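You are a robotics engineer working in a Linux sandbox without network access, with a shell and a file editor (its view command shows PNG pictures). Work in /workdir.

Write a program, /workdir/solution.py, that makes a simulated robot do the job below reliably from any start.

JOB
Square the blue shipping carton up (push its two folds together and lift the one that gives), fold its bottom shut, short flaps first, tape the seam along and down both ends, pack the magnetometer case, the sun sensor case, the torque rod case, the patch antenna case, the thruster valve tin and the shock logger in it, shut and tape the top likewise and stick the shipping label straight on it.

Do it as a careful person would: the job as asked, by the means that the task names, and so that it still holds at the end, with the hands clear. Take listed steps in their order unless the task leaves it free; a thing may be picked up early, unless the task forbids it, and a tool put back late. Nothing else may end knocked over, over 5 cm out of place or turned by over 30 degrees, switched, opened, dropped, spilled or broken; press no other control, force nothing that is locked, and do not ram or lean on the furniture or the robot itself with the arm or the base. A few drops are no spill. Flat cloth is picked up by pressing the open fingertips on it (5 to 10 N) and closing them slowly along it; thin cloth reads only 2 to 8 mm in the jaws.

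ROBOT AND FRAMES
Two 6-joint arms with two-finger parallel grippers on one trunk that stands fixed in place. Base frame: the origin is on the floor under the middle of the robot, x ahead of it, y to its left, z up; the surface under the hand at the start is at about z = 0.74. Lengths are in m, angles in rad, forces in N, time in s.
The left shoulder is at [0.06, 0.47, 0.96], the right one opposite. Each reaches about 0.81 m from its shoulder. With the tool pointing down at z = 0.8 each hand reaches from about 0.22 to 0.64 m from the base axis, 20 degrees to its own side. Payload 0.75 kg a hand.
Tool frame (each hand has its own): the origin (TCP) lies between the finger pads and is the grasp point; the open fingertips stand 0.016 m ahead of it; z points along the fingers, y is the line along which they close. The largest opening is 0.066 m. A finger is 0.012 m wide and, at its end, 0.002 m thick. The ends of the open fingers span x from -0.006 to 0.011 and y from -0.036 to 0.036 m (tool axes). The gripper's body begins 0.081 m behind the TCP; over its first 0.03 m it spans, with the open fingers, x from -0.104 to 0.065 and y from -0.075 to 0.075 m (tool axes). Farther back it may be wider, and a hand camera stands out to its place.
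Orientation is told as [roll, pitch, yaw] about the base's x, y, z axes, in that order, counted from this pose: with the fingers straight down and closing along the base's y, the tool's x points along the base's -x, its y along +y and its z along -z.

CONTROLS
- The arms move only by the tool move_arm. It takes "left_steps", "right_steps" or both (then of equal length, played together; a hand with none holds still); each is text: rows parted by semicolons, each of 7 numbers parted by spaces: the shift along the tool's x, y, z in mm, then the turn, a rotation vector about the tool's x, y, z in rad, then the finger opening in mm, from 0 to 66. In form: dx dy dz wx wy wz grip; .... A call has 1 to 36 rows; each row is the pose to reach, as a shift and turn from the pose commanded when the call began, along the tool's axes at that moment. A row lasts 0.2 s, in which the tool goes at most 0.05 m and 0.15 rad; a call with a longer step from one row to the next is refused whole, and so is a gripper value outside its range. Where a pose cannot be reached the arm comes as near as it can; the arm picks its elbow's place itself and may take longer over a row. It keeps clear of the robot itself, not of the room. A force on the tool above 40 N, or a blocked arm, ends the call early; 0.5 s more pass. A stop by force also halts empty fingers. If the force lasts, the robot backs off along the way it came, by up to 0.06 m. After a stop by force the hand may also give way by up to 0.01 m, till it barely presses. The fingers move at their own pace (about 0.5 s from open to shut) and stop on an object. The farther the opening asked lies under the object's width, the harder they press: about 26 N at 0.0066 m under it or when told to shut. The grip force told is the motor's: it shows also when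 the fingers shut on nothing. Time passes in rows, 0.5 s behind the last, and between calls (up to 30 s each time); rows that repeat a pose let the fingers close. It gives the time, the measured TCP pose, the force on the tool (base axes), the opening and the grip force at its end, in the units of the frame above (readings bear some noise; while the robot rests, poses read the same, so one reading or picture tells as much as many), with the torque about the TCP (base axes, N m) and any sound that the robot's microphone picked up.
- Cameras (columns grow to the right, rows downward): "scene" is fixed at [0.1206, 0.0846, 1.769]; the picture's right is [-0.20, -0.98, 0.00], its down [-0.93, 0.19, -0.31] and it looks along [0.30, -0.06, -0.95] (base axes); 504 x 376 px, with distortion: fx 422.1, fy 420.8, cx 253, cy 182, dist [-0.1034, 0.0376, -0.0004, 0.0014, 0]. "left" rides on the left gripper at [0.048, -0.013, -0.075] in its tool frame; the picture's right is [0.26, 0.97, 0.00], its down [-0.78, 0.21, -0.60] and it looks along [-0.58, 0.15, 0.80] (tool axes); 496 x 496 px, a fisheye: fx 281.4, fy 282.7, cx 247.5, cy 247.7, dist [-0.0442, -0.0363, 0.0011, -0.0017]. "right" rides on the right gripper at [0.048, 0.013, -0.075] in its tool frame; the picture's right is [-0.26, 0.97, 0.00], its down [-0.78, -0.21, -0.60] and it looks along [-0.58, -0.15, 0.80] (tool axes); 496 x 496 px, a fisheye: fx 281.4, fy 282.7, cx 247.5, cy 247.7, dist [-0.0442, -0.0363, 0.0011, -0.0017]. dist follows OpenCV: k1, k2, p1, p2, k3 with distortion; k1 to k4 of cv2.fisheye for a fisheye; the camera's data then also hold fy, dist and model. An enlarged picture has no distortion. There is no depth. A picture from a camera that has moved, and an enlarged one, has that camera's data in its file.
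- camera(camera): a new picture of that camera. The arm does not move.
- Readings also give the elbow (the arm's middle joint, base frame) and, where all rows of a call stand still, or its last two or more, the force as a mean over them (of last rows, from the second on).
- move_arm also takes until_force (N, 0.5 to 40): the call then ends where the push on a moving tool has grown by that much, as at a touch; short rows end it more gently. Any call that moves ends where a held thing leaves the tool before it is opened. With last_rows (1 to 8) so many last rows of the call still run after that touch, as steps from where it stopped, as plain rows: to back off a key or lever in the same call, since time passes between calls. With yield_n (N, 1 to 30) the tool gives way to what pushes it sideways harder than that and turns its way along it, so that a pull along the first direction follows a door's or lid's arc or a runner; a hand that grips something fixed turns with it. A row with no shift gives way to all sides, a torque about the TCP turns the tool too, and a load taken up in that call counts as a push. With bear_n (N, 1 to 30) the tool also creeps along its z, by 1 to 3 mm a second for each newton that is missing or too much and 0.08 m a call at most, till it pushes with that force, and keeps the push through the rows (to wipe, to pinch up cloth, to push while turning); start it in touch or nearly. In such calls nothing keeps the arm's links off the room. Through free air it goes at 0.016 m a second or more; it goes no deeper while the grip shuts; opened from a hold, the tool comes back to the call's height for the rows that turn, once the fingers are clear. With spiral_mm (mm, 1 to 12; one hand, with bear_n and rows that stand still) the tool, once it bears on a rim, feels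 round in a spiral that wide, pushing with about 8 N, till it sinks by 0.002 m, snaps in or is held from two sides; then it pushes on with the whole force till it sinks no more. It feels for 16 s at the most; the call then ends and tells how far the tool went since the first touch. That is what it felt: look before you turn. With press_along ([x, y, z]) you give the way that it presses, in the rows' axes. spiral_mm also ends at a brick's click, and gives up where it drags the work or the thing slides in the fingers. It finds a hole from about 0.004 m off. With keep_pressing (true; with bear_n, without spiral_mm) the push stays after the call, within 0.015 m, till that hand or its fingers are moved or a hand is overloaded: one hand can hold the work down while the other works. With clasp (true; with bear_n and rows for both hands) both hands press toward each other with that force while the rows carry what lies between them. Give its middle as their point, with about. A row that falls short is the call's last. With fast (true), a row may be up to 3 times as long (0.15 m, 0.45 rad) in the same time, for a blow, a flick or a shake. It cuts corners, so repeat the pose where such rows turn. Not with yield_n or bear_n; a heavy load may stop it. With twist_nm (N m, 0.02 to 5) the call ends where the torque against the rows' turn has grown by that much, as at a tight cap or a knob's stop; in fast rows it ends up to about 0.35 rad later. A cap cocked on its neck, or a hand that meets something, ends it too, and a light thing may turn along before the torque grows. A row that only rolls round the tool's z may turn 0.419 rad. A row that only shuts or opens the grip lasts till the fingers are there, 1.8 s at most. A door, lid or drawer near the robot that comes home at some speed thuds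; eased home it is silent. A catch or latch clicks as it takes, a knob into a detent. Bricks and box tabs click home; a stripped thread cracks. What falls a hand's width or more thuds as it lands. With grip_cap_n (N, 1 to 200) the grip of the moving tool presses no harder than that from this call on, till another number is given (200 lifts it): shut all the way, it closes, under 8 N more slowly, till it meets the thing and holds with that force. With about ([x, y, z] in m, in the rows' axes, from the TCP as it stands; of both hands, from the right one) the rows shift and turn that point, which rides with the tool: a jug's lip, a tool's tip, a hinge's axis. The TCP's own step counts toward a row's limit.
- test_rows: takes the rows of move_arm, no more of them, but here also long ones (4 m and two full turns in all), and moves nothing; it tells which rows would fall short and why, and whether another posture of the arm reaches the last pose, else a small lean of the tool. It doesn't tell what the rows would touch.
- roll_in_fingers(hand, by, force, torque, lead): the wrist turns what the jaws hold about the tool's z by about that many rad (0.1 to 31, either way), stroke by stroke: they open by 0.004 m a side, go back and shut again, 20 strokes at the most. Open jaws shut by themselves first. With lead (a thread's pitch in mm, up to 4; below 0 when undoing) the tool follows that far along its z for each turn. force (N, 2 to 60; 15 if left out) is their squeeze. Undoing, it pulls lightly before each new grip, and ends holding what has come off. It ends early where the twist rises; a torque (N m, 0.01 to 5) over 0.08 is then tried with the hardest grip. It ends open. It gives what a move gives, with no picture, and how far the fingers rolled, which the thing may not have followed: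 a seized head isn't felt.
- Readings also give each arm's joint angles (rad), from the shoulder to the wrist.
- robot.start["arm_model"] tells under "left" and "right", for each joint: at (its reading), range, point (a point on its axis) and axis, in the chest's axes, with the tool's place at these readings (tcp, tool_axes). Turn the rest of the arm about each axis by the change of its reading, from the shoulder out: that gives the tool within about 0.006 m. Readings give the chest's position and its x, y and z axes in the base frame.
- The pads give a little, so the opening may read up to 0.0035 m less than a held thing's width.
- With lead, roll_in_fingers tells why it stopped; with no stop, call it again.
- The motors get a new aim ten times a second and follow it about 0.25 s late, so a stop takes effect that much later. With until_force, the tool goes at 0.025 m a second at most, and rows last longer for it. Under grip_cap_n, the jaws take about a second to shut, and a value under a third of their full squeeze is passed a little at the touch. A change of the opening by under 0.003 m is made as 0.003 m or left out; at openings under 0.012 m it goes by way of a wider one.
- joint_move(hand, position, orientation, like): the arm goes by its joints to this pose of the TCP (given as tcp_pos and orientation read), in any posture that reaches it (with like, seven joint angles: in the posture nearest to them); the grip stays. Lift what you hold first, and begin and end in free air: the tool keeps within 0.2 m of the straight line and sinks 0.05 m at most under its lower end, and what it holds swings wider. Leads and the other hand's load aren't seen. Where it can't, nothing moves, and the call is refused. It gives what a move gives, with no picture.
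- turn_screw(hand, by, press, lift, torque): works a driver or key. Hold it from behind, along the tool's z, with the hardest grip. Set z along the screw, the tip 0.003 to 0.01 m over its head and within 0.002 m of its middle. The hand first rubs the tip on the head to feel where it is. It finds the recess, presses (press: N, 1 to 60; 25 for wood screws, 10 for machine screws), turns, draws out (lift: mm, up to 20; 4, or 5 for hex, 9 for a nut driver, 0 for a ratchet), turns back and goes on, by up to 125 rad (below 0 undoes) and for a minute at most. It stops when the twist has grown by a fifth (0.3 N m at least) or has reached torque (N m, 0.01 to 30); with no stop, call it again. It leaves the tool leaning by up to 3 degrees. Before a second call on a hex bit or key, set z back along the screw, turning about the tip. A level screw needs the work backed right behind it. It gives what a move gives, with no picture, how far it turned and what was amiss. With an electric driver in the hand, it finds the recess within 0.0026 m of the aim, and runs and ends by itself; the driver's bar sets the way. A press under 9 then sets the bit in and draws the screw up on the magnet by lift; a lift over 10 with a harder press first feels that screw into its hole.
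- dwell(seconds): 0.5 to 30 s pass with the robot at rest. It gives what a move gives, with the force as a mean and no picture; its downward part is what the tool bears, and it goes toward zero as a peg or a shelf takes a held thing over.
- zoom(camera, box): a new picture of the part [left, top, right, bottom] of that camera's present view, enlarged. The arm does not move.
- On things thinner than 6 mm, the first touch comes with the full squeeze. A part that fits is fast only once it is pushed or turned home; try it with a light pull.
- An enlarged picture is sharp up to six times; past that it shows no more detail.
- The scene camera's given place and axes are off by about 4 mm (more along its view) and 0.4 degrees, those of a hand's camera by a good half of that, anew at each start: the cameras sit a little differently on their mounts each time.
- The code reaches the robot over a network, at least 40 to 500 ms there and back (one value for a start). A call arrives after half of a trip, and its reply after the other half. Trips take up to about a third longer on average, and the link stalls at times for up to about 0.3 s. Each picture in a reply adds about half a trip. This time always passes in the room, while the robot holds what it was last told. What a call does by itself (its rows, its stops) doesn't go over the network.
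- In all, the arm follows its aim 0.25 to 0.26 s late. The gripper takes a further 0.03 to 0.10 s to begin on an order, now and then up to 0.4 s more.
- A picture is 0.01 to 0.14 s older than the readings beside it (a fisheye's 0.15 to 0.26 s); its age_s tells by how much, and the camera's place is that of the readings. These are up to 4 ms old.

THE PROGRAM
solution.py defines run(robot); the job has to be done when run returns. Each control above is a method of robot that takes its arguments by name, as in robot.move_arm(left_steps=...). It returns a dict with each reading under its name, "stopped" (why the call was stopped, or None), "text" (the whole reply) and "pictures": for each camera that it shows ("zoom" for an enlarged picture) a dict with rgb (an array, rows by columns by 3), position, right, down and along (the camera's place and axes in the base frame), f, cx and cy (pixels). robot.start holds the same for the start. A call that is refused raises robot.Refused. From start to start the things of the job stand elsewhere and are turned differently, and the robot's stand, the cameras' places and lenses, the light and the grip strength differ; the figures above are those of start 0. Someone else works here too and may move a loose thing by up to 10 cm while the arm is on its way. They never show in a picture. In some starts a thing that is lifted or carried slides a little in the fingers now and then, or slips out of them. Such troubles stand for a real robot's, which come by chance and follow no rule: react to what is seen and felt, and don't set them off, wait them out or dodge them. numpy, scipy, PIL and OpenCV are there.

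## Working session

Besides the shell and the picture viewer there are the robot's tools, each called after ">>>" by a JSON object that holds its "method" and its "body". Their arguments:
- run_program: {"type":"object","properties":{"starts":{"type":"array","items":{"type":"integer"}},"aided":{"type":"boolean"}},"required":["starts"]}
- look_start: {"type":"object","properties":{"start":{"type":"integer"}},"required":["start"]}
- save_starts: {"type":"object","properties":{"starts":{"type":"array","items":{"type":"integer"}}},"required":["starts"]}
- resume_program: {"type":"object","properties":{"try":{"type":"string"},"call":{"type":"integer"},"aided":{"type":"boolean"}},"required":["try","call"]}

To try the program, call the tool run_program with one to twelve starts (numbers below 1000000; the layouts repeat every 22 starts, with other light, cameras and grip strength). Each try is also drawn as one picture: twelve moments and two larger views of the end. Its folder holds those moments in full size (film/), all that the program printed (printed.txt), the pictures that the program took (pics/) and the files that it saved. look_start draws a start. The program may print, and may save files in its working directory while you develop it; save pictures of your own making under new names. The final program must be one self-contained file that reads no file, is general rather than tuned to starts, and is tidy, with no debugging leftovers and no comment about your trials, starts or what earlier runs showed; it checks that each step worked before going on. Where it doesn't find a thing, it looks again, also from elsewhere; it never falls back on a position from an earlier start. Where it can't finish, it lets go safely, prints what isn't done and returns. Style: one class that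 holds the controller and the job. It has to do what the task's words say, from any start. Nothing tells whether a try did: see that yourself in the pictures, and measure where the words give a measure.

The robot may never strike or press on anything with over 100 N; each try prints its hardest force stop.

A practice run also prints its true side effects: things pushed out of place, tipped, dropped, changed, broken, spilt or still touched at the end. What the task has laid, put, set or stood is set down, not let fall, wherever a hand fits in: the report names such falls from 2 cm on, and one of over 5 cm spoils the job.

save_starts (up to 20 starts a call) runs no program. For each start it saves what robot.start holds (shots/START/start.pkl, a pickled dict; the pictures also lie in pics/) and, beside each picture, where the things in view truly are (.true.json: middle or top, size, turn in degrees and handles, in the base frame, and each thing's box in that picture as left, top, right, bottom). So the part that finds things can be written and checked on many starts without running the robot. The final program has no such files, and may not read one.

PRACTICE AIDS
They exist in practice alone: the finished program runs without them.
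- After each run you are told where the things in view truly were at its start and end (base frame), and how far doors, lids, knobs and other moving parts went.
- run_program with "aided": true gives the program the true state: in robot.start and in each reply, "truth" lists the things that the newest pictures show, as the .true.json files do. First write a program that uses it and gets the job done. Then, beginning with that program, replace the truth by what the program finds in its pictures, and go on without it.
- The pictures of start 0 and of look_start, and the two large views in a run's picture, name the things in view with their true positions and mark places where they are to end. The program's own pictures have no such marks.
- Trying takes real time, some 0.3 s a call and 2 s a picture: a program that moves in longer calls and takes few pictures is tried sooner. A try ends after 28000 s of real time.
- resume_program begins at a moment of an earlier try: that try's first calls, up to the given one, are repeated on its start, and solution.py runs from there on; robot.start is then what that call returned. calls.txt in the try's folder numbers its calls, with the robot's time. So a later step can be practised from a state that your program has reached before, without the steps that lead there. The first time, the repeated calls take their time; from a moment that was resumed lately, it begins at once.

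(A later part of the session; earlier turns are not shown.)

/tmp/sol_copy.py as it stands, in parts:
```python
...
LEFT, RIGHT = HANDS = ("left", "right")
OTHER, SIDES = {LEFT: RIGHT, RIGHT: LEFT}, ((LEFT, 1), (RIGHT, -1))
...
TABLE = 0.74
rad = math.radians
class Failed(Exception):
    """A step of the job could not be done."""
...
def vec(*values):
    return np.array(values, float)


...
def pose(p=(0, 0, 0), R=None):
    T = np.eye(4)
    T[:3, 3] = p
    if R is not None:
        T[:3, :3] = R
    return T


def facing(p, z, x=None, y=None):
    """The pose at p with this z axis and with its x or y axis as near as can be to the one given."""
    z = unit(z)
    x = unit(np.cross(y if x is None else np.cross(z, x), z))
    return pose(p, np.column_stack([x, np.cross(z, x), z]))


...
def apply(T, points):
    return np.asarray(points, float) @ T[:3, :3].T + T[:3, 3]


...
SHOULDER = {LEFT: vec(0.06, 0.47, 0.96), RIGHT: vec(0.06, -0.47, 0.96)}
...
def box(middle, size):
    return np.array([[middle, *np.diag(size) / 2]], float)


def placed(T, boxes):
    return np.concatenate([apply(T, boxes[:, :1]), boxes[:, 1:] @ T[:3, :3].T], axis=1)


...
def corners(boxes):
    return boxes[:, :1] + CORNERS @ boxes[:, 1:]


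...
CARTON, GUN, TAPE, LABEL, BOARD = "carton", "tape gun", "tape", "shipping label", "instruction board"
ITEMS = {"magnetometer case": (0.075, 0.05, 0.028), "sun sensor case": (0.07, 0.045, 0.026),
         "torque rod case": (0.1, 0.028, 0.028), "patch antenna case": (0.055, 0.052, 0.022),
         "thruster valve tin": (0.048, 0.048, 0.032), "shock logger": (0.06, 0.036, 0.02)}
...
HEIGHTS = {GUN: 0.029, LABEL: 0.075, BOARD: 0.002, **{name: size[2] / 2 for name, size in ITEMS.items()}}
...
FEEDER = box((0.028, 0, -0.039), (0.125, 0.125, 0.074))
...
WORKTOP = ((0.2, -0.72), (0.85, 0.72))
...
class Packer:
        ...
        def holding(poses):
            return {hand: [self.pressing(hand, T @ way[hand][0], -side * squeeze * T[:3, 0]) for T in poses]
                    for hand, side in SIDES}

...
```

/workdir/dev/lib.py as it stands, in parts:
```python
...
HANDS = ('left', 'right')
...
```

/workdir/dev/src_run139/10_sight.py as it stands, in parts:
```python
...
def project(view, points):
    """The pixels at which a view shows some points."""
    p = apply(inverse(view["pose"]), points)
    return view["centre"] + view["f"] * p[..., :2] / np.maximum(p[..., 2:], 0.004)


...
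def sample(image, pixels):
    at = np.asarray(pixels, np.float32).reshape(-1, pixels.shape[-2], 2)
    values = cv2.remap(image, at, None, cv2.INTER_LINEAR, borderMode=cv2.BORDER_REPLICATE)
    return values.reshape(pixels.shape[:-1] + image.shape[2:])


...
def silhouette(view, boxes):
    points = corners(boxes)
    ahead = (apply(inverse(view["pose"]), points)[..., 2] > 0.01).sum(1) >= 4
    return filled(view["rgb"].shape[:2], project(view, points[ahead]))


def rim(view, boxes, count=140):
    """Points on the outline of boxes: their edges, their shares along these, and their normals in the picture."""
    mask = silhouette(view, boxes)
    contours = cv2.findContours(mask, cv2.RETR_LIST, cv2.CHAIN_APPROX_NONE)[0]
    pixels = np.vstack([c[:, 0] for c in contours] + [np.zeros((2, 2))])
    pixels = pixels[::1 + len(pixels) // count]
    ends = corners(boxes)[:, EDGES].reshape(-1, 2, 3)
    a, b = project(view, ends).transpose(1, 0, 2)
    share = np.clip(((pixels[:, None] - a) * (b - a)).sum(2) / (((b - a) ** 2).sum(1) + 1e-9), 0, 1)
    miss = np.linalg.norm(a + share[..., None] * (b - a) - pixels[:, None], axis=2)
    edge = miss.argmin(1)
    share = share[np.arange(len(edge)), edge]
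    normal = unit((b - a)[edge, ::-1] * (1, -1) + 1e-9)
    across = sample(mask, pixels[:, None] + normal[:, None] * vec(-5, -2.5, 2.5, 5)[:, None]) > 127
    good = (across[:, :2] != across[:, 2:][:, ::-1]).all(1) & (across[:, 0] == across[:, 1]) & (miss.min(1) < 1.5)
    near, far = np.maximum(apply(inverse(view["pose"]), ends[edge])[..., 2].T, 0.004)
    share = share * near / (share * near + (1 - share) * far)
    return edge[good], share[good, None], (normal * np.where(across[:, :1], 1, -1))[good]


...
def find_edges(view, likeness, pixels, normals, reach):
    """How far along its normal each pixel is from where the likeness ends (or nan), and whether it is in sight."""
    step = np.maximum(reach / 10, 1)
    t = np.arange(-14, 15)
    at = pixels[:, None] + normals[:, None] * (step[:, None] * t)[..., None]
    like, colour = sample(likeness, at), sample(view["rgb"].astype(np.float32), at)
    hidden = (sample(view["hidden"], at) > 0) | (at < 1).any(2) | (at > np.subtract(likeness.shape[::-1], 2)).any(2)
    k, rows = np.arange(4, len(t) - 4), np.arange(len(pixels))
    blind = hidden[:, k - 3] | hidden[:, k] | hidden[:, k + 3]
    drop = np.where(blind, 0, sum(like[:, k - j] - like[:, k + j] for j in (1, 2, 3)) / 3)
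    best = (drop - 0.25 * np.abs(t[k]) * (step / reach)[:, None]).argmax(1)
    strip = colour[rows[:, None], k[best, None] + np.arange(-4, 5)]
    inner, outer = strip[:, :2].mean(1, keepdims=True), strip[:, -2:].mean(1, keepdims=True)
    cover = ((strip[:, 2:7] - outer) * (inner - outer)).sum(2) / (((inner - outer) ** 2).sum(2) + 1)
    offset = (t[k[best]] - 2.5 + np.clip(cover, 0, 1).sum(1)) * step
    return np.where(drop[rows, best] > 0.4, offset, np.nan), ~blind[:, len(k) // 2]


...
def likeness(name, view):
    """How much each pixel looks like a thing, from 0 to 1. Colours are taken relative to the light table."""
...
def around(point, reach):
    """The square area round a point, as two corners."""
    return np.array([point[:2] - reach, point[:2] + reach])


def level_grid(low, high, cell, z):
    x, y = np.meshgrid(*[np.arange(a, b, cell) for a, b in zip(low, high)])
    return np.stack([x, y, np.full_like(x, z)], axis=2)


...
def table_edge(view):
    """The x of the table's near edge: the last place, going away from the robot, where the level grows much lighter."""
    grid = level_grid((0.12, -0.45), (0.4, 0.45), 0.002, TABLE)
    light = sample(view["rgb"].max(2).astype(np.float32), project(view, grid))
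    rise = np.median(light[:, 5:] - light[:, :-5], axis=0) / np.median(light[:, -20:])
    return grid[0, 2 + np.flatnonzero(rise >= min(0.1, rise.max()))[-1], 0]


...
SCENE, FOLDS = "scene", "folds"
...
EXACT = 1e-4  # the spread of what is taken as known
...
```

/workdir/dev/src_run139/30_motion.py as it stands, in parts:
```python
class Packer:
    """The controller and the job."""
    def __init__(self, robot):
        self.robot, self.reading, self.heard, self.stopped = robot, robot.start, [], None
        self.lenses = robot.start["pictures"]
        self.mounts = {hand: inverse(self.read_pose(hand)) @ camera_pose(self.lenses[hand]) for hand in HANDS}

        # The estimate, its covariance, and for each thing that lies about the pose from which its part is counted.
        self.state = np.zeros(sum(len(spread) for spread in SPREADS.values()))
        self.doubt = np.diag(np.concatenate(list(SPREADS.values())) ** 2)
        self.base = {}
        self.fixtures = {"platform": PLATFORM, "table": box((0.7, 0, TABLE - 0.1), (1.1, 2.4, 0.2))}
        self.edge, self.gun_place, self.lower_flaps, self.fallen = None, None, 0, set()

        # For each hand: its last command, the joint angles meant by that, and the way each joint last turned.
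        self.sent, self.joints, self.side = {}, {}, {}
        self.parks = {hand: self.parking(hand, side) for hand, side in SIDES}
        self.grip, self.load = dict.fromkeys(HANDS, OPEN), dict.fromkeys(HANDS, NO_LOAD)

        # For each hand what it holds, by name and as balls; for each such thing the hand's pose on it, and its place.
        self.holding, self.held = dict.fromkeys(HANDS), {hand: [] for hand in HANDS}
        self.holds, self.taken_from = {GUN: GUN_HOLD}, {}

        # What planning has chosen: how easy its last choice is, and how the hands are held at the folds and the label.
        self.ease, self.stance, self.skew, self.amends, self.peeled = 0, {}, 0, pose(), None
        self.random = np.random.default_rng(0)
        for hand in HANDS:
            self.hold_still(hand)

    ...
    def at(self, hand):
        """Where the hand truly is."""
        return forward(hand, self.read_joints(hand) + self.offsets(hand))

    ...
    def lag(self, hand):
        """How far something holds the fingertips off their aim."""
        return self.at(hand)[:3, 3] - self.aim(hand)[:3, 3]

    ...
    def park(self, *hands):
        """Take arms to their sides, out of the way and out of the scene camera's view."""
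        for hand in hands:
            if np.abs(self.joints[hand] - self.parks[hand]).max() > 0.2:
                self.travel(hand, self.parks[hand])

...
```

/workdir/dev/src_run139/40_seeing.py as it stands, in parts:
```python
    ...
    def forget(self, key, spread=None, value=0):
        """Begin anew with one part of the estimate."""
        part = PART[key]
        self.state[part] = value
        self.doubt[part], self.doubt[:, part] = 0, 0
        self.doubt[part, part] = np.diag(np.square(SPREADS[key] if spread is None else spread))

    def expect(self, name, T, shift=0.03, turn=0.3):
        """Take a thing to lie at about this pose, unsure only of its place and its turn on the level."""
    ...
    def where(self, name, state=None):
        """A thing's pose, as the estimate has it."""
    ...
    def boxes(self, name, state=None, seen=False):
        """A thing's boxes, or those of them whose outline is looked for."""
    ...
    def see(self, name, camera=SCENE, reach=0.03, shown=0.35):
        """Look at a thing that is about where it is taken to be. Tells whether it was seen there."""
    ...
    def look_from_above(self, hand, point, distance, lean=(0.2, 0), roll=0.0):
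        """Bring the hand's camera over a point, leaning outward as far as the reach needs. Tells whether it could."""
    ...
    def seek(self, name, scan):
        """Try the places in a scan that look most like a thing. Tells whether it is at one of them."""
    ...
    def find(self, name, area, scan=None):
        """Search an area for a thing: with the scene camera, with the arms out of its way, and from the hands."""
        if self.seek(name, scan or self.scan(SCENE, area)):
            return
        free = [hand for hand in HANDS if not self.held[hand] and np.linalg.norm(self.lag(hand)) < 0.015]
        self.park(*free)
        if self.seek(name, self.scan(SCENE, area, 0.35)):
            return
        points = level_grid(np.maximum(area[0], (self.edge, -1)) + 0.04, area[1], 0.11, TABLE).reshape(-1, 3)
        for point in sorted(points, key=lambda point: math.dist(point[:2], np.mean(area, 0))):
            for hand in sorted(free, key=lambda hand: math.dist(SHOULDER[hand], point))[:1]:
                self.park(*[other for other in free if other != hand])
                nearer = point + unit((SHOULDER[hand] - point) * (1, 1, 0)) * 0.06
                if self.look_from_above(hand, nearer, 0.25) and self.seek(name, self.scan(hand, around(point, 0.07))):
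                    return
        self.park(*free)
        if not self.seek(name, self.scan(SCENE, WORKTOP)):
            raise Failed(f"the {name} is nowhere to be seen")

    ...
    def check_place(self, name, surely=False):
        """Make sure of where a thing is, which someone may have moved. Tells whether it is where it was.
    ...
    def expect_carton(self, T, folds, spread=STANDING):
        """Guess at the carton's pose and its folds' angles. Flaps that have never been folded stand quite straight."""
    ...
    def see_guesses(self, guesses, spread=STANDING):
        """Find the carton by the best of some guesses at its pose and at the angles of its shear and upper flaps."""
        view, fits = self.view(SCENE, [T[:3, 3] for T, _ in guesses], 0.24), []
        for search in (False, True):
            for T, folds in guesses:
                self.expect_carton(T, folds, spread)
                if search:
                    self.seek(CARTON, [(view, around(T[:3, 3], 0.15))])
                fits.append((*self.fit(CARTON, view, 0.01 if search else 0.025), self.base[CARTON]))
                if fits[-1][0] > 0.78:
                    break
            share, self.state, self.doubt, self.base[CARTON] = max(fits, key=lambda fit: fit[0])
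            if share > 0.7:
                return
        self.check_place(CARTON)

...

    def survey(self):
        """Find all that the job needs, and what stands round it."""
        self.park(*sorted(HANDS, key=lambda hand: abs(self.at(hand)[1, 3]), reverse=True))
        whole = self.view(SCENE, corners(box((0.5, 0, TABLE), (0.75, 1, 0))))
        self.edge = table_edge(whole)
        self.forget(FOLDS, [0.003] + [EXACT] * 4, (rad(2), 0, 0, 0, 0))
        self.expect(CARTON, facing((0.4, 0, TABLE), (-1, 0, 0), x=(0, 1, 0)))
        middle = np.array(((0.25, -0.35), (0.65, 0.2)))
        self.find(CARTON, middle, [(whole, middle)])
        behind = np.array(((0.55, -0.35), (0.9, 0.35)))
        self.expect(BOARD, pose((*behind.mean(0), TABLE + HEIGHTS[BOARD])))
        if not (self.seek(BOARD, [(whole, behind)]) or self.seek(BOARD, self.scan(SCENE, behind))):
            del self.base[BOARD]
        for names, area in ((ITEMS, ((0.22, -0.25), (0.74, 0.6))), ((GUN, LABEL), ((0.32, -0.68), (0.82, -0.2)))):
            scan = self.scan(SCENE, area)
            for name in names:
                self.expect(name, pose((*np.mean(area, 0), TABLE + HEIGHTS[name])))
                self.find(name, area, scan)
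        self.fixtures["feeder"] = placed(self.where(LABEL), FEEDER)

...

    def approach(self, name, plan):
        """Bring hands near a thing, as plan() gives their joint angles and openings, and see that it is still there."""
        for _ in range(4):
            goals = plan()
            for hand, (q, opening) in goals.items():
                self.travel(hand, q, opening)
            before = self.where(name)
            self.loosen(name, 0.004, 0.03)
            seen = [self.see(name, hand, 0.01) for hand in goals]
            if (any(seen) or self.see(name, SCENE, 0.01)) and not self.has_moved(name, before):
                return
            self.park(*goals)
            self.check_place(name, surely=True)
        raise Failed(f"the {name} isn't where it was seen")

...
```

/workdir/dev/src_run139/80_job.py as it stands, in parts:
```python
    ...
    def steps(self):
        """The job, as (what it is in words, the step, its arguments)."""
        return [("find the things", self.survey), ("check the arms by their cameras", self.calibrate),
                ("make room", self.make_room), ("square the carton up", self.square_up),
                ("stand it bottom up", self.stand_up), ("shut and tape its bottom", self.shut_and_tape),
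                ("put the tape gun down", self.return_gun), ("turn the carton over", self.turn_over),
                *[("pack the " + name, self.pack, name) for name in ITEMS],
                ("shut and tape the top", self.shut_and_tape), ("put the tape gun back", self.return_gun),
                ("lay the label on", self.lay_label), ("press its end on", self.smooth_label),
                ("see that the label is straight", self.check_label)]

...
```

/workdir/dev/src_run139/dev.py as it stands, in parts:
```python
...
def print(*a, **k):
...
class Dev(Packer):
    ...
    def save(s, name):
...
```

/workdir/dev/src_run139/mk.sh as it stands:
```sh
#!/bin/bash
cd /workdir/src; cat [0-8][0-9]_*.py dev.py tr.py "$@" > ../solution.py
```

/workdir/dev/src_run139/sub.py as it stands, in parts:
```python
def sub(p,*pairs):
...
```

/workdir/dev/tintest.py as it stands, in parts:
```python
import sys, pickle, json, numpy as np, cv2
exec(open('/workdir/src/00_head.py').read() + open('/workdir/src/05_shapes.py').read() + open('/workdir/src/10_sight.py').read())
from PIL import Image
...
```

```bash
cd /workdir/src; PYTHONPATH=. python3 - <<'E'
from sub import sub
sub('10_sight.py',
('''def rim(view, boxes, count=140):''','''def out_of_sight(view, pixels):
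    beyond = (pixels < 1) | (pixels > np.subtract(view["hidden"].shape[::-1], 2))
    return (sample(view["hidden"], pixels) > 0) | beyond.any(-1)


def rim(view, boxes, count=140):'''),
('''    like, colour = sample(likeness, at), sample(view["rgb"].astype(np.float32), at)
    hidden = (sample(view["hidden"], at) > 0) | (at < 1).any(2) | (at > np.subtract(likeness.shape[::-1], 2)).any(2)
''','''    like, colour, hidden = sample(likeness, at), sample(view["rgb"].astype(np.float32), at), out_of_sight(view, at)
'''),
('''    """The x of the table's near edge: the last place, going away from the robot, where the level grows much lighter."""
    grid = level_grid((0.12, -0.45), (0.4, 0.45), 0.002, TABLE)
    light = sample(view["rgb"].max(2).astype(np.float32), project(view, grid))
    rise = np.median(light[:, 5:] - light[:, :-5], axis=0) / np.median(light[:, -20:])
    return grid[0, 2 + np.flatnonzero(rise >= min(0.1, rise.max()))[-1], 0]
''','''    """The x of the table's near edge, or None if too little of it is shown.

    It is the last place, going away from the robot, where the level grows much lighter.
    """
    pixels = project(view, EDGE_STRIP)
    pixels = pixels[~out_of_sight(view, pixels).any(1)]
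    if len(pixels) < 100:
        return None
    light = sample(view["rgb"].max(2).astype(np.float32), pixels)
    rise = np.median(light[:, 5:] - light[:, :-5], axis=0) / np.median(light[:, -10:])
    return EDGE_STRIP[0, 2 + np.flatnonzero(rise >= min(0.1, rise.max()))[-1], 0]


EDGE_STRIP = level_grid((0.15, -0.5), (0.38, 0.5), 0.002, TABLE)  # where the table's near edge is looked for
'''))
sub('30_motion.py',('self.edge, self.gun_place, self.lower_flaps, self.fallen = None, None, 0, set()','self.edge, self.gun_place, self.lower_flaps, self.fallen = WORKTOP[0][0], None, 0, set()'))
s=open('40_seeing.py').read()
a=s.index('    def survey(self):'); b=s.index('    def approach(self')
s=s[:a]+'''    def find_carton(self):
        """Find the flat carton and the board behind it. All else is not known yet, and counts as a low layer."""
        self.fixtures["clutter"] = box((0.7, 0, TABLE), (1, 2.4, 0.11))
        self.park(*sorted(HANDS, key=lambda hand: abs(self.at(hand)[1, 3]), reverse=True))
        whole = self.view(SCENE, corners(box((0.5, 0, TABLE), (0.75, 1, 0))))
        self.forget(FOLDS, [0.003] + [EXACT] * 4, (rad(2), 0, 0, 0, 0))
        self.expect(CARTON, facing((0.4, 0, TABLE), (-1, 0, 0), x=(0, 1, 0)))
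        middle = np.array(((0.25, -0.35), (0.65, 0.2)))
        self.find(CARTON, middle, [(whole, middle)])
        behind = np.array(((0.55, -0.35), (0.9, 0.35)))
        self.expect(BOARD, pose((*behind.mean(0), TABLE + HEIGHTS[BOARD])))
        if not (self.seek(BOARD, [(whole, behind)]) or self.seek(BOARD, self.scan(SCENE, behind))):
            del self.base[BOARD]

    def calibrate(self):
        """Learn where the joints' zero points truly are from each hand's views of the flat carton."""
        self.find_carton()
        for hand, side in SIDES:
            seen = 0
            for along, distance, lean, roll in ((0.05, 0.26, (0.3, 0), 0.9), (0.12, 0.17, (0.1, 0.5), -0.3),
                                                (0, 0.18, (0.7, 0), 0), (0.08, 0.2, (0.2, -0.5), 1.3)):
                point = apply(self.where(CARTON), (along * side, 0, 0))
                if self.look_from_above(hand, point, distance, (lean[0], lean[1] * side), roll * side):
                    seen += (self.see(CARTON, hand, 0.035)
                             or not self.check_place(CARTON) and self.see(CARTON, hand, 0.035))
            self.park(hand)
            if not seen:
                raise Failed(f"the {hand} hand's camera doesn't show the carton")

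    def find_edge(self):
        """Find the table's near edge with the scene camera or, if an arm hides it from that, from a hand."""
        for camera in (SCENE, RIGHT, LEFT):
            if camera == SCENE or self.look_from_above(camera, vec(0.34, 0.8 * SHOULDER[camera][1], TABLE), 0.25):
                view = self.view(camera, EDGE_STRIP[::20, ::20])
                edge = table_edge(dict(view, hidden=view["hidden"] | silhouette(view, self.boxes(CARTON))))
                self.park(*HANDS)
                if edge:
                    return edge
        raise Failed("the table's edge is nowhere to be seen")

    def survey(self):
        """Find all else that the job needs."""
        self.edge = self.find_edge()
        for names, area in ((ITEMS, ((0.22, -0.25), (0.74, 0.6))), ((GUN, LABEL), ((0.32, -0.68), (0.82, -0.2)))):
            scan = self.scan(SCENE, area)
            for name in names:
                self.expect(name, pose((*np.mean(area, 0), TABLE + HEIGHTS[name])))
                self.find(name, area, scan)
        self.fixtures["feeder"] = placed(self.where(LABEL), FEEDER)
        del self.fixtures["clutter"]

'''+s[b:]
open('40_seeing.py','w').write(s)
sub('40_seeing.py',
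('''        free = [hand for hand in HANDS if not self.held[hand] and np.linalg.norm(self.lag(hand)) < 0.015]
        self.park(*free)
        if self.seek(name, self.scan(SCENE, area, 0.35)):
            return
''','''        free = [hand for hand in HANDS if not self.held[hand] and np.linalg.norm(self.lag(hand)) < 0.015]
        self.park(*free, *[hand for hand in HANDS if self.holding[hand] in ITEMS])
        if self.seek(name, self.scan(SCENE, area, 0.35)):
            return
'''),
('''                if self.look_from_above(hand, nearer, 0.25) and self.seek(name, self.scan(hand, around(point, 0.07))):
                    return
''','''                if self.look_from_above(hand, nearer, 0.25) and self.seek(name, self.scan(hand, around(point, 0.07))):
                    return self.park(hand)
'''),
('''        view, fits = self.view(SCENE, [T[:3, 3] for T, _ in guesses], 0.24), []
        for search in (False, True):
            for T, folds in guesses:
                self.expect_carton(T, folds, spread)
                if search:
                    self.seek(CARTON, [(view, around(T[:3, 3], 0.15))])
''','''        fits = []
        for search in (0, 0.15, 0.3):
            view = self.view(SCENE, [T[:3, 3] for T, _ in guesses], max(0.24, search + 0.09))
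            for T, folds in guesses:
                self.expect_carton(T, folds, spread)
                if search:
                    self.seek(CARTON, [(view, around(T[:3, 3], search))])
'''))
sub('80_job.py',('''[("find the things", self.survey), ("check the arms by their cameras", self.calibrate),''','''[("check the arms by their cameras", self.calibrate), ("find the things", self.survey),'''))
E
awk 'length>120' [0-8]*.py; cat >> dev.py <<'E'

def find_edge_dev(s):
    r = Packer.find_edge(s); print('EDGE', round(r, 3), s.views[-1]['camera']); Image.fromarray(s.views[-1]['rgb']).save('edge.png')
    if globals().get('BOTH_EDGES'):
        for camera in HANDS:
            s.look_from_above(camera, vec(0.34, 0.8 * SHOULDER[camera][1], TABLE), 0.25); view = s.view(camera, EDGE_STRIP[::20, ::20])
            view['hidden'] = view['hidden'] | silhouette(view, s.boxes(CARTON)); print('EDGE', camera, table_edge(view), (~out_of_sight(view, project(view, EDGE_STRIP)).any(1)).sum()); Image.fromarray(view['rgb']).save(f'edge_{camera}.png'); s.park(camera)
    return r
Dev.find_edge = find_edge_dev
E
cat > /tmp/m.py <<'E'
BOTH_EDGES = 1
_run = run
def run(robot): _run(robot, 0, None, 1)
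E
./mk.sh y.py /tmp/m.py; cp ../solution.py /tmp/sol_copy.py; SOL=/tmp/sol_copy.py N=8 ./dryall.sh 1 2>&1 | tail -5
```

```text
1: == 1 find the things  dry end 1 9.4
```

>>> {"method": "run_program", "body": {"starts": [138,1064,1099,1034,1047,135,110,143]}}

```text
start 138: the program ran to its end; ended at 138 s after 69 calls; force stops 0; side effects: none; picture: runs/140_start138/film.png
truly, at the start (base frame, m): blue shipping carton middle [0.423, 0.058, 0.742], turned -85.0 degrees; magnetometer case middle [0.492, 0.458, 0.754], turned 11.0 degrees; blue shipping carton inside top [0.379, 0.054, 0.828], turned -85.0 degrees; sun sensor case middle [0.303, 0.261, 0.753], turned 77.0 degrees; torque rod case middle [0.519, 0.311, 0.754], turned -170.0 degrees; patch antenna case middle [0.646, 0.377, 0.751], turned 22.0 degrees; thruster valve tin middle [0.382, 0.253, 0.756], turned -108.0 degrees; shock logger middle [0.355, 0.379, 0.75], turned -54.0 degrees; shipping label middle [0.76, -0.315, 0.815], turned -128.0 degrees; blue shipping carton front bottom flap middle [0.33, 0.05, 0.742], turned to 0.0 degrees (shut 90.0, open 0.0); blue shipping carton left bottom flap middle [0.33, 0.085, 0.749], turned to 0.0 degrees (shut 90.0, open 0.0); blue shipping carton back bottom flap middle [0.344, -0.119, 0.752], turned to 0.0 degrees (shut 90.0, open 0.0); blue shipping carton left wall middle [0.42, 0.093, 0.749], turned to 2.0 degrees (shut 90.0, open 0.0); blue shipping carton back wall middle [0.438, -0.111, 0.752], turned to 178.0 degrees (shut 90.0, open 0.0); blue shipping carton left top flap middle [0.51, 0.101, 0.749], turned to 0.0 degrees (shut 90.0, open 0.0); blue shipping carton front top flap middle [0.517, 0.066, 0.742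], turned to 0.0 degrees (shut 90.0, open 0.0)
truly, at the end (base frame, m): blue shipping carton middle [0.423, 0.058, 0.742], turned -85.0 degrees; magnetometer case middle [0.492, 0.458, 0.754], turned 11.0 degrees; blue shipping carton inside top [0.379, 0.054, 0.828], turned -85.0 degrees; sun sensor case middle [0.303, 0.261, 0.753], turned 77.0 degrees; torque rod case middle [0.519, 0.311, 0.754], turned -170.0 degrees; patch antenna case middle [0.646, 0.377, 0.751], turned 22.0 degrees; thruster valve tin middle [0.382, 0.253, 0.756], turned -108.0 degrees; shock logger middle [0.355, 0.379, 0.75], turned -54.0 degrees; shipping label middle [0.76, -0.315, 0.815], turned -128.0 degrees
truly, parts that move: blue shipping carton front bottom flap turns from 90 (shut) to 0 (open) degrees: 0 at the start, 0 to 0 on the way, 0 at the end; blue shipping carton left bottom flap turns from 90 (shut) to 0 (open) degrees: 0 at the start, 0 to 0 on the way, 0 at the end; blue shipping carton back bottom flap turns from 90 (shut) to 0 (open) degrees: 0 at the start, 0 to 0 on the way, 0 at the end; blue shipping carton left wall turns from 90 (shut) to 0 (open) degrees: 2 at the start, 2 to 2 on the way, 2 at the end; blue shipping carton back wall turns from 90 (shut) to 0 (open) degrees: 178 at the start, 178 to 178 on the way, 178 at the end; blue shipping carton left top flap turns from 90 (shut) to 0 (open) degrees: 0 at the start, 0 to 0 on the way, 0 at the end; blue shipping carton front top flap turns from 90 (shut) to 0 (open) degrees: 0 at the start, 0 to 0 on the way, 0 at the end; blue shipping carton back top flap turns from 90 (shut) to 0 (open) degrees: 0 at the start, 0 to 0 on the way, 0 at the end
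NOT DONE find the things

start 1064: the program ran to its end; ended at 104 s after 61 calls; force stops 0; side effects: none; picture: runs/140_start1064/film.png
truly, at the start (base frame, m): blue shipping carton middle [0.396, -0.042, 0.742], turned -89.0 degrees; magnetometer case middle [0.553, 0.166, 0.754], turned 115.0 degrees; blue shipping carton inside top [0.351, -0.043, 0.828], turned -89.0 degrees; sun sensor case middle [0.293, 0.323, 0.753], turned 84.0 degrees; torque rod case middle [0.381, 0.162, 0.754], turned 129.0 degrees; patch antenna case middle [0.48, 0.294, 0.751], turned 128.0 degrees; thruster valve tin middle [0.368, 0.384, 0.756], turned -117.0 degrees; shock logger middle [0.284, 0.19, 0.75], turned 113.0 degrees; shipping label middle [0.678, -0.421, 0.815], turned -109.0 degrees; blue shipping carton front bottom flap middle [0.302, -0.043, 0.742], turned to 0.0 degrees (shut 90.0, open 0.0); blue shipping carton left bottom flap middle [0.305, -0.008, 0.749], turned to 0.0 degrees (shut 90.0, open 0.0); blue shipping carton left wall middle [0.395, -0.007, 0.749], turned to 2.0 degrees (shut 90.0, open 0.0); blue shipping carton back bottom flap middle [0.304, -0.213, 0.752], turned to 0.0 degrees (shut 90.0, open 0.0); blue shipping carton back wall middle [0.398, -0.212, 0.752], turned to 178.0 degrees (shut 90.0, open 0.0); blue shipping carton left top flap middle [0.485, -0.006, 0.749], turned to 0.0 degrees (shut 90.0, open 0.0); blue shipping carton front top flap middle [0.49, -0.041, 0.742], turned to 0.0 degrees (shut 90.0, open 0.0)
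truly, at the end (base frame, m): blue shipping carton middle [0.396, -0.042, 0.742], turned -89.0 degrees; magnetometer case middle [0.553, 0.166, 0.754], turned 115.0 degrees; blue shipping carton inside top [0.351, -0.043, 0.828], turned -89.0 degrees; sun sensor case middle [0.293, 0.323, 0.753], turned 84.0 degrees; torque rod case middle [0.381, 0.162, 0.754], turned 129.0 degrees; patch antenna case middle [0.48, 0.294, 0.751], turned 128.0 degrees; thruster valve tin middle [0.368, 0.384, 0.756], turned -117.0 degrees; shock logger middle [0.284, 0.19, 0.75], turned 113.0 degrees; shipping label middle [0.678, -0.421, 0.815], turned -109.0 degrees
truly, parts that move: blue shipping carton front bottom flap turns from 90 (shut) to 0 (open) degrees: 0 at the start, 0 to 0 on the way, 0 at the end; blue shipping carton left bottom flap turns from 90 (shut) to 0 (open) degrees: 0 at the start, 0 to 0 on the way, 0 at the end; blue shipping carton left wall turns from 90 (shut) to 0 (open) degrees: 2 at the start, 2 to 2 on the way, 2 at the end; blue shipping carton back bottom flap turns from 90 (shut) to 0 (open) degrees: 0 at the start, 0 to 0 on the way, 0 at the end; blue shipping carton back wall turns from 90 (shut) to 0 (open) degrees: 178 at the start, 178 to 178 on the way, 178 at the end; blue shipping carton left top flap turns from 90 (shut) to 0 (open) degrees: 0 at the start, 0 to 0 on the way, 0 at the end; blue shipping carton front top flap turns from 90 (shut) to 0 (open) degrees: 0 at the start, 0 to 0 on the way, 0 at the end; blue shipping carton back top flap turns from 90 (shut) to 0 (open) degrees: 0 at the start, 0 to 0 on the way, 0 at the end

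start 1099: the program ran to its end; ended at 88 s after 53 calls; force stops 0; side effects: none; picture: runs/140_start1099/film.png
truly, at the start (base frame, m): blue shipping carton middle [0.449, -0.066, 0.742], turned -106.0 degrees; magnetometer case middle [0.417, 0.339, 0.754], turned -151.0 degrees; blue shipping carton inside top [0.406, -0.053, 0.828], turned -106.0 degrees; sun sensor case middle [0.548, 0.326, 0.753], turned 133.0 degrees; torque rod case middle [0.59, 0.104, 0.754], turned -58.0 degrees; patch antenna case middle [0.491, 0.129, 0.751], turned 123.0 degrees; thruster valve tin middle [0.309, 0.13, 0.756], turned 179.0 degrees; shock logger middle [0.399, 0.216, 0.75], turned 135.0 degrees; shipping label middle [0.776, -0.412, 0.815], turned -110.0 degrees; blue shipping carton back bottom flap middle [0.311, -0.202, 0.752], turned to 0.0 degrees (shut 90.0, open 0.0); blue shipping carton front bottom flap middle [0.359, -0.039, 0.742], turned to 0.0 degrees (shut 90.0, open 0.0); blue shipping carton back wall middle [0.401, -0.229, 0.752], turned to 178.0 degrees (shut 90.0, open 0.0); blue shipping carton left bottom flap middle [0.373, -0.007, 0.749], turned to 0.0 degrees (shut 90.0, open 0.0); blue shipping carton left wall middle [0.459, -0.032, 0.749], turned to 2.0 degrees (shut 90.0, open 0.0); blue shipping carton back top flap middle [0.491, -0.255, 0.752], turned to 0.0 degrees (shut 90.0, open 0.0); blue shipping carton front top flap middle [0.539, -0.092, 0.742], turned to 0.0 degrees (shut 90.0, open 0.0)
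truly, at the end (base frame, m): blue shipping carton middle [0.449, -0.066, 0.742], turned -106.0 degrees; magnetometer case middle [0.417, 0.339, 0.754], turned -151.0 degrees; blue shipping carton inside top [0.406, -0.053, 0.828], turned -106.0 degrees; sun sensor case middle [0.548, 0.326, 0.753], turned 133.0 degrees; torque rod case middle [0.59, 0.104, 0.754], turned -58.0 degrees; patch antenna case middle [0.491, 0.129, 0.751], turned 123.0 degrees; thruster valve tin middle [0.309, 0.13, 0.756], turned 179.0 degrees; shock logger middle [0.399, 0.216, 0.75], turned 135.0 degrees; shipping label middle [0.776, -0.412, 0.815], turned -110.0 degrees; red tape gun middle [0.43, -0.495, 0.769], turned -9.0 degrees
truly, parts that move: blue shipping carton back bottom flap turns from 90 (shut) to 0 (open) degrees: 0 at the start, 0 to 0 on the way, 0 at the end; blue shipping carton front bottom flap turns from 90 (shut) to 0 (open) degrees: 0 at the start, 0 to 0 on the way, 0 at the end; blue shipping carton back wall turns from 90 (shut) to 0 (open) degrees: 178 at the start, 178 to 178 on the way, 178 at the end; blue shipping carton left bottom flap turns from 90 (shut) to 0 (open) degrees: 0 at the start, 0 to 0 on the way, 0 at the end; blue shipping carton left wall turns from 90 (shut) to 0 (open) degrees: 2 at the start, 2 to 2 on the way, 2 at the end; blue shipping carton back top flap turns from 90 (shut) to 0 (open) degrees: 0 at the start, 0 to 0 on the way, 0 at the end; blue shipping carton front top flap turns from 90 (shut) to 0 (open) degrees: 0 at the start, 0 to 0 on the way, 0 at the end; blue shipping carton left top flap turns from 90 (shut) to 0 (open) degrees: 0 at the start, 0 to 0 on the way, 0 at the end

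start 1034: the program ran to its end; ended at 82 s after 53 calls; force stops 0; side effects: none; picture: runs/140_start1034/film.png
truly, at the start (base frame, m): blue shipping carton middle [0.391, -0.018, 0.742], turned -96.0 degrees; magnetometer case middle [0.532, 0.235, 0.754], turned -41.0 degrees; blue shipping carton inside top [0.346, -0.013, 0.828], turned -96.0 degrees; sun sensor case middle [0.585, 0.082, 0.753], turned 87.0 degrees; torque rod case middle [0.401, 0.359, 0.754], turned -23.0 degrees; patch antenna case middle [0.442, 0.157, 0.751], turned 100.0 degrees; thruster valve tin middle [0.304, 0.316, 0.756], turned 8.0 degrees; shock logger middle [0.334, 0.212, 0.75], turned 44.0 degrees; shipping label middle [0.658, -0.363, 0.815], turned -92.0 degrees; blue shipping carton back wall middle [0.374, -0.187, 0.752], turned to 178.0 degrees (shut 90.0, open 0.0); blue shipping carton back bottom flap middle [0.28, -0.177, 0.752], turned to 0.0 degrees (shut 90.0, open 0.0); blue shipping carton right bottom flap middle [0.281, -0.213, 0.745], turned to -0.0 degrees (shut 90.0, open 0.0); blue shipping carton right wall middle [0.37, -0.222, 0.745], turned to 2.0 degrees (shut 90.0, open 0.0); blue shipping carton front bottom flap middle [0.297, -0.008, 0.742], turned to 0.0 degrees (shut 90.0, open 0.0); blue shipping carton back top flap middle [0.467, -0.196, 0.752], turned to 0.0 degrees (shut 90.0, open 0.0); blue shipping carton left bottom flap middle [0.305, 0.026, 0.749], turned to 0.0 degrees (shut 90.0, open 0.0)
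truly, at the end (base frame, m): blue shipping carton middle [0.391, -0.018, 0.742], turned -96.0 degrees; magnetometer case middle [0.532, 0.235, 0.754], turned -41.0 degrees; blue shipping carton inside top [0.346, -0.013, 0.828], turned -96.0 degrees; sun sensor case middle [0.585, 0.082, 0.753], turned 87.0 degrees; torque rod case middle [0.401, 0.359, 0.754], turned -23.0 degrees; patch antenna case middle [0.442, 0.157, 0.751], turned 100.0 degrees; thruster valve tin middle [0.304, 0.316, 0.756], turned 8.0 degrees; shock logger middle [0.334, 0.212, 0.75], turned 44.0 degrees; shipping label middle [0.658, -0.363, 0.815], turned -92.0 degrees
truly, parts that move: blue shipping carton back wall turns from 90 (shut) to 0 (open) degrees: 178 at the start, 178 to 178 on the way, 178 at the end; blue shipping carton back bottom flap turns from 90 (shut) to 0 (open) degrees: 0 at the start, 0 to 0 on the way, 0 at the end; blue shipping carton right bottom flap turns from 90 (shut) to 0 (open) degrees: -0 at the start, -0 to -0 on the way, -0 at the end; blue shipping carton right wall turns from 90 (shut) to 0 (open) degrees: 2 at the start, 2 to 2 on the way, 2 at the end; blue shipping carton front bottom flap turns from 90 (shut) to 0 (open) degrees: 0 at the start, 0 to 0 on the way, 0 at the end; blue shipping carton back top flap turns from 90 (shut) to 0 (open) degrees: 0 at the start, 0 to 0 on the way, 0 at the end; blue shipping carton left bottom flap turns from 90 (shut) to 0 (open) degrees: 0 at the start, 0 to 0 on the way, 0 at the end; blue shipping carton left wall turns from 90 (shut) to 0 (open) degrees: 2 at the start, 2 to 2 on the way, 2 at the end

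start 1047: the program ran to its end; ended at 88 s after 53 calls; force stops 0; side effects: none; picture: runs/140_start1047/film.png
truly, at the start (base frame, m): blue shipping carton middle [0.42, -0.145, 0.742], turned -90.0 degrees; magnetometer case middle [0.44, 0.094, 0.754], turned -1.0 degrees; blue shipping carton inside top [0.375, -0.145, 0.828], turned -90.0 degrees; sun sensor case middle [0.282, 0.02, 0.753], turned 94.0 degrees; torque rod case middle [0.677, -0.176, 0.754], turned 80.0 degrees; patch antenna case middle [0.598, -0.082, 0.751], turned 155.0 degrees; thruster valve tin middle [0.552, 0.23, 0.756], turned 157.0 degrees; shock logger middle [0.469, 0.225, 0.75], turned 51.0 degrees; shipping label middle [0.685, -0.55, 0.815], turned -90.0 degrees; blue shipping carton left bottom flap middle [0.33, -0.11, 0.749], turned to 0.0 degrees (shut 90.0, open 0.0); blue shipping carton front bottom flap middle [0.326, -0.145, 0.742], turned to 0.0 degrees (shut 90.0, open 0.0); blue shipping carton left wall middle [0.42, -0.11, 0.749], turned to 2.0 degrees (shut 90.0, open 0.0); blue shipping carton back bottom flap middle [0.326, -0.315, 0.752], turned to 0.0 degrees (shut 90.0, open 0.0); blue shipping carton back wall middle [0.42, -0.315, 0.752], turned to 178.0 degrees (shut 90.0, open 0.0); blue shipping carton right bottom flap middle [0.33, -0.35, 0.745], turned to -0.0 degrees (shut 90.0, open 0.0); blue shipping carton left top flap middle [0.51, -0.11, 0.749], turned to 0.0 degrees (shut 90.0, open 0.0)
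truly, at the end (base frame, m): blue shipping carton middle [0.42, -0.145, 0.742], turned -90.0 degrees; magnetometer case middle [0.44, 0.094, 0.754], turned -1.0 degrees; blue shipping carton inside top [0.375, -0.145, 0.828], turned -90.0 degrees; sun sensor case middle [0.282, 0.02, 0.753], turned 94.0 degrees; torque rod case middle [0.677, -0.176, 0.754], turned 80.0 degrees; patch antenna case middle [0.598, -0.082, 0.751], turned 155.0 degrees; thruster valve tin middle [0.552, 0.23, 0.756], turned 157.0 degrees; shock logger middle [0.469, 0.225, 0.75], turned 51.0 degrees; shipping label middle [0.685, -0.55, 0.815], turned -90.0 degrees; red tape gun middle [0.438, -0.568, 0.769], turned 5.0 degrees; blue shipping carton right bottom flap middle [0.33, -0.35, 0.745], turned to -0.0 degrees (shut 90.0, open 0.0)
truly, parts that move: blue shipping carton left bottom flap turns from 90 (shut) to 0 (open) degrees: 0 at the start, 0 to 0 on the way, 0 at the end; blue shipping carton front bottom flap turns from 90 (shut) to 0 (open) degrees: 0 at the start, 0 to 0 on the way, 0 at the end; blue shipping carton left wall turns from 90 (shut) to 0 (open) degrees: 2 at the start, 2 to 2 on the way, 2 at the end; blue shipping carton back bottom flap turns from 90 (shut) to 0 (open) degrees: 0 at the start, 0 to 0 on the way, 0 at the end; blue shipping carton back wall turns from 90 (shut) to 0 (open) degrees: 178 at the start, 178 to 178 on the way, 178 at the end; blue shipping carton right bottom flap turns from 90 (shut) to 0 (open) degrees: -0 at the start, -0 to -0 on the way, -0 at the end; blue shipping carton left top flap turns from 90 (shut) to 0 (open) degrees: 0 at the start, 0 to 0 on the way, 0 at the end; blue shipping carton front top flap turns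 from 90 (shut) to 0 (open) degrees: 0 at the start, 0 to 0 on the way, 0 at the end

start 135: the program ran to its end; ended at 86 s after 53 calls; force stops 0; side effects: none; picture: runs/140_start135/film.png
truly, at the start (base frame, m): blue shipping carton middle [0.47, 0.005, 0.742], turned -90.0 degrees; magnetometer case middle [0.64, 0.16, 0.754], turned -96.0 degrees; blue shipping carton inside top [0.425, 0.005, 0.828], turned -90.0 degrees; sun sensor case middle [0.371, 0.182, 0.753], turned 134.0 degrees; torque rod case middle [0.575, 0.305, 0.754], turned 88.0 degrees; patch antenna case middle [0.5, 0.313, 0.751], turned -145.0 degrees; thruster valve tin middle [0.651, 0.271, 0.756], turned 103.0 degrees; shock logger middle [0.383, 0.393, 0.75], turned -32.0 degrees; shipping label middle [0.735, -0.4, 0.815], turned -90.0 degrees; blue shipping carton left bottom flap middle [0.38, 0.04, 0.749], turned to 0.0 degrees (shut 90.0, open 0.0); blue shipping carton left wall middle [0.47, 0.04, 0.749], turned to 2.0 degrees (shut 90.0, open 0.0); blue shipping carton left top flap middle [0.56, 0.04, 0.749], turned to 0.0 degrees (shut 90.0, open 0.0); blue shipping carton front bottom flap middle [0.376, 0.005, 0.742], turned to 0.0 degrees (shut 90.0, open 0.0); blue shipping carton back bottom flap middle [0.376, -0.165, 0.752], turned to 0.0 degrees (shut 90.0, open 0.0); blue shipping carton front top flap middle [0.564, 0.005, 0.742], turned to 0.0 degrees (shut 90.0, open 0.0); blue shipping carton back wall middle [0.47, -0.165, 0.752], turned to 178.0 degrees (shut 90.0, open 0.0)
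truly, at the end (base frame, m): blue shipping carton middle [0.47, 0.005, 0.742], turned -90.0 degrees; magnetometer case middle [0.64, 0.16, 0.754], turned -96.0 degrees; blue shipping carton inside top [0.425, 0.005, 0.828], turned -90.0 degrees; sun sensor case middle [0.371, 0.182, 0.753], turned 134.0 degrees; torque rod case middle [0.575, 0.305, 0.754], turned 88.0 degrees; patch antenna case middle [0.5, 0.313, 0.751], turned -145.0 degrees; thruster valve tin middle [0.651, 0.271, 0.756], turned 103.0 degrees; shock logger middle [0.383, 0.393, 0.75], turned -32.0 degrees; shipping label middle [0.735, -0.4, 0.815], turned -90.0 degrees
truly, parts that move: blue shipping carton left bottom flap turns from 90 (shut) to 0 (open) degrees: 0 at the start, 0 to 0 on the way, 0 at the end; blue shipping carton left wall turns from 90 (shut) to 0 (open) degrees: 2 at the start, 2 to 2 on the way, 2 at the end; blue shipping carton left top flap turns from 90 (shut) to 0 (open) degrees: 0 at the start, 0 to 0 on the way, 0 at the end; blue shipping carton front bottom flap turns from 90 (shut) to 0 (open) degrees: 0 at the start, 0 to 0 on the way, 0 at the end; blue shipping carton back bottom flap turns from 90 (shut) to 0 (open) degrees: 0 at the start, 0 to 0 on the way, 0 at the end; blue shipping carton front top flap turns from 90 (shut) to 0 (open) degrees: 0 at the start, 0 to 0 on the way, 0 at the end; blue shipping carton back wall turns from 90 (shut) to 0 (open) degrees: 178 at the start, 178 to 178 on the way, 178 at the end; blue shipping carton back top flap turns from 90 (shut) to 0 (open) degrees: 0 at the start, 0 to 0 on the way, 0 at the end

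start 110: the program ran to its end; ended at 86 s after 53 calls; force stops 0; side effects: none; picture: runs/140_start110/film.png
truly, at the start (base frame, m): blue shipping carton middle [0.391, -0.018, 0.742], turned -96.0 degrees; magnetometer case middle [0.532, 0.235, 0.754], turned -41.0 degrees; blue shipping carton inside top [0.346, -0.013, 0.828], turned -96.0 degrees; sun sensor case middle [0.585, 0.082, 0.753], turned 87.0 degrees; torque rod case middle [0.401, 0.359, 0.754], turned -23.0 degrees; patch antenna case middle [0.442, 0.158, 0.751], turned 100.0 degrees; thruster valve tin middle [0.303, 0.316, 0.756], turned 8.0 degrees; shock logger middle [0.333, 0.212, 0.75], turned 44.0 degrees; shipping label middle [0.658, -0.362, 0.815], turned -92.0 degrees; blue shipping carton back wall middle [0.374, -0.187, 0.752], turned to 178.0 degrees (shut 90.0, open 0.0); blue shipping carton back bottom flap middle [0.28, -0.177, 0.752], turned to 0.0 degrees (shut 90.0, open 0.0); blue shipping carton front bottom flap middle [0.297, -0.008, 0.742], turned to 0.0 degrees (shut 90.0, open 0.0); blue shipping carton left wall middle [0.394, 0.017, 0.749], turned to 2.0 degrees (shut 90.0, open 0.0); blue shipping carton left bottom flap middle [0.305, 0.026, 0.749], turned to 0.0 degrees (shut 90.0, open 0.0); blue shipping carton back top flap middle [0.467, -0.196, 0.752], turned to 0.0 degrees (shut 90.0, open 0.0); blue shipping carton front top flap middle [0.484, -0.027, 0.742], turned to 0.0 degrees (shut 90.0, open 0.0)
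truly, at the end (base frame, m): blue shipping carton middle [0.391, -0.018, 0.742], turned -96.0 degrees; magnetometer case middle [0.532, 0.235, 0.754], turned -41.0 degrees; blue shipping carton inside top [0.346, -0.013, 0.828], turned -96.0 degrees; sun sensor case middle [0.585, 0.082, 0.753], turned 87.0 degrees; torque rod case middle [0.401, 0.359, 0.754], turned -23.0 degrees; patch antenna case middle [0.442, 0.158, 0.751], turned 100.0 degrees; thruster valve tin middle [0.303, 0.316, 0.756], turned 8.0 degrees; shock logger middle [0.333, 0.212, 0.75], turned 44.0 degrees; shipping label middle [0.658, -0.362, 0.815], turned -92.0 degrees
truly, parts that move: blue shipping carton back wall turns from 90 (shut) to 0 (open) degrees: 178 at the start, 178 to 178 on the way, 178 at the end; blue shipping carton back bottom flap turns from 90 (shut) to 0 (open) degrees: 0 at the start, 0 to 0 on the way, 0 at the end; blue shipping carton front bottom flap turns from 90 (shut) to 0 (open) degrees: 0 at the start, 0 to 0 on the way, 0 at the end; blue shipping carton left wall turns from 90 (shut) to 0 (open) degrees: 2 at the start, 2 to 2 on the way, 2 at the end; blue shipping carton left bottom flap turns from 90 (shut) to 0 (open) degrees: 0 at the start, 0 to 0 on the way, 0 at the end; blue shipping carton back top flap turns from 90 (shut) to 0 (open) degrees: 0 at the start, 0 to 0 on the way, 0 at the end; blue shipping carton front top flap turns from 90 (shut) to 0 (open) degrees: 0 at the start, 0 to 0 on the way, 0 at the end; blue shipping carton left top flap turns from 90 (shut) to 0 (open) degrees: 0 at the start, 0 to 0 on the way, 0 at the end

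start 143: the program ran to its end; ended at 84 s after 53 calls; force stops 0; side effects: none; picture: runs/140_start143/film.png
truly, at the start (base frame, m): blue shipping carton middle [0.359, 0.024, 0.742], turned -90.0 degrees; magnetometer case middle [0.535, 0.258, 0.754], turned 8.0 degrees; blue shipping carton inside top [0.315, 0.024, 0.828], turned -90.0 degrees; sun sensor case middle [0.304, 0.269, 0.753], turned 49.0 degrees; torque rod case middle [0.592, 0.075, 0.754], turned -15.0 degrees; patch antenna case middle [0.317, 0.369, 0.751], turned -156.0 degrees; thruster valve tin middle [0.58, 0.157, 0.756], turned 120.0 degrees; shock logger middle [0.413, 0.256, 0.75], turned 60.0 degrees; shipping label middle [0.75, -0.351, 0.815], turned -60.0 degrees; blue shipping carton front bottom flap middle [0.265, 0.024, 0.742], turned to 0.0 degrees (shut 90.0, open 0.0); blue shipping carton left bottom flap middle [0.269, 0.059, 0.749], turned to 0.0 degrees (shut 90.0, open 0.0); blue shipping carton left wall middle [0.359, 0.059, 0.749], turned to 2.0 degrees (shut 90.0, open 0.0); blue shipping carton back bottom flap middle [0.265, -0.146, 0.752], turned to 0.0 degrees (shut 90.0, open 0.0); blue shipping carton back wall middle [0.359, -0.146, 0.752], turned to 178.0 degrees (shut 90.0, open 0.0); blue shipping carton left top flap middle [0.449, 0.058, 0.749], turned to 0.0 degrees (shut 90.0, open 0.0); blue shipping carton front top flap middle [0.453, 0.023, 0.742], turned to 0.0 degrees (shut 90.0, open 0.0)
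truly, at the end (base frame, m): blue shipping carton middle [0.359, 0.024, 0.742], turned -90.0 degrees; magnetometer case middle [0.535, 0.258, 0.754], turned 8.0 degrees; blue shipping carton inside top [0.315, 0.024, 0.828], turned -90.0 degrees; sun sensor case middle [0.304, 0.269, 0.753], turned 49.0 degrees; torque rod case middle [0.592, 0.075, 0.754], turned -15.0 degrees; patch antenna case middle [0.317, 0.369, 0.751], turned -156.0 degrees; thruster valve tin middle [0.58, 0.157, 0.756], turned 120.0 degrees; shock logger middle [0.413, 0.256, 0.75], turned 60.0 degrees; shipping label middle [0.75, -0.351, 0.815], turned -60.0 degrees
truly, parts that move: blue shipping carton front bottom flap turns from 90 (shut) to 0 (open) degrees: 0 at the start, 0 to 0 on the way, 0 at the end; blue shipping carton left bottom flap turns from 90 (shut) to 0 (open) degrees: 0 at the start, 0 to 0 on the way, 0 at the end; blue shipping carton left wall turns from 90 (shut) to 0 (open) degrees: 2 at the start, 2 to 2 on the way, 2 at the end; blue shipping carton back bottom flap turns from 90 (shut) to 0 (open) degrees: 0 at the start, 0 to 0 on the way, 0 at the end; blue shipping carton back wall turns from 90 (shut) to 0 (open) degrees: 178 at the start, 178 to 178 on the way, 178 at the end; blue shipping carton left top flap turns from 90 (shut) to 0 (open) degrees: 0 at the start, 0 to 0 on the way, 0 at the end; blue shipping carton front top flap turns from 90 (shut) to 0 (open) degrees: 0 at the start, 0 to 0 on the way, 0 at the end; blue shipping carton back top flap turns from 90 (shut) to 0 (open) degrees: 0 at the start, 0 to 0 on the way, 0 at the end
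```

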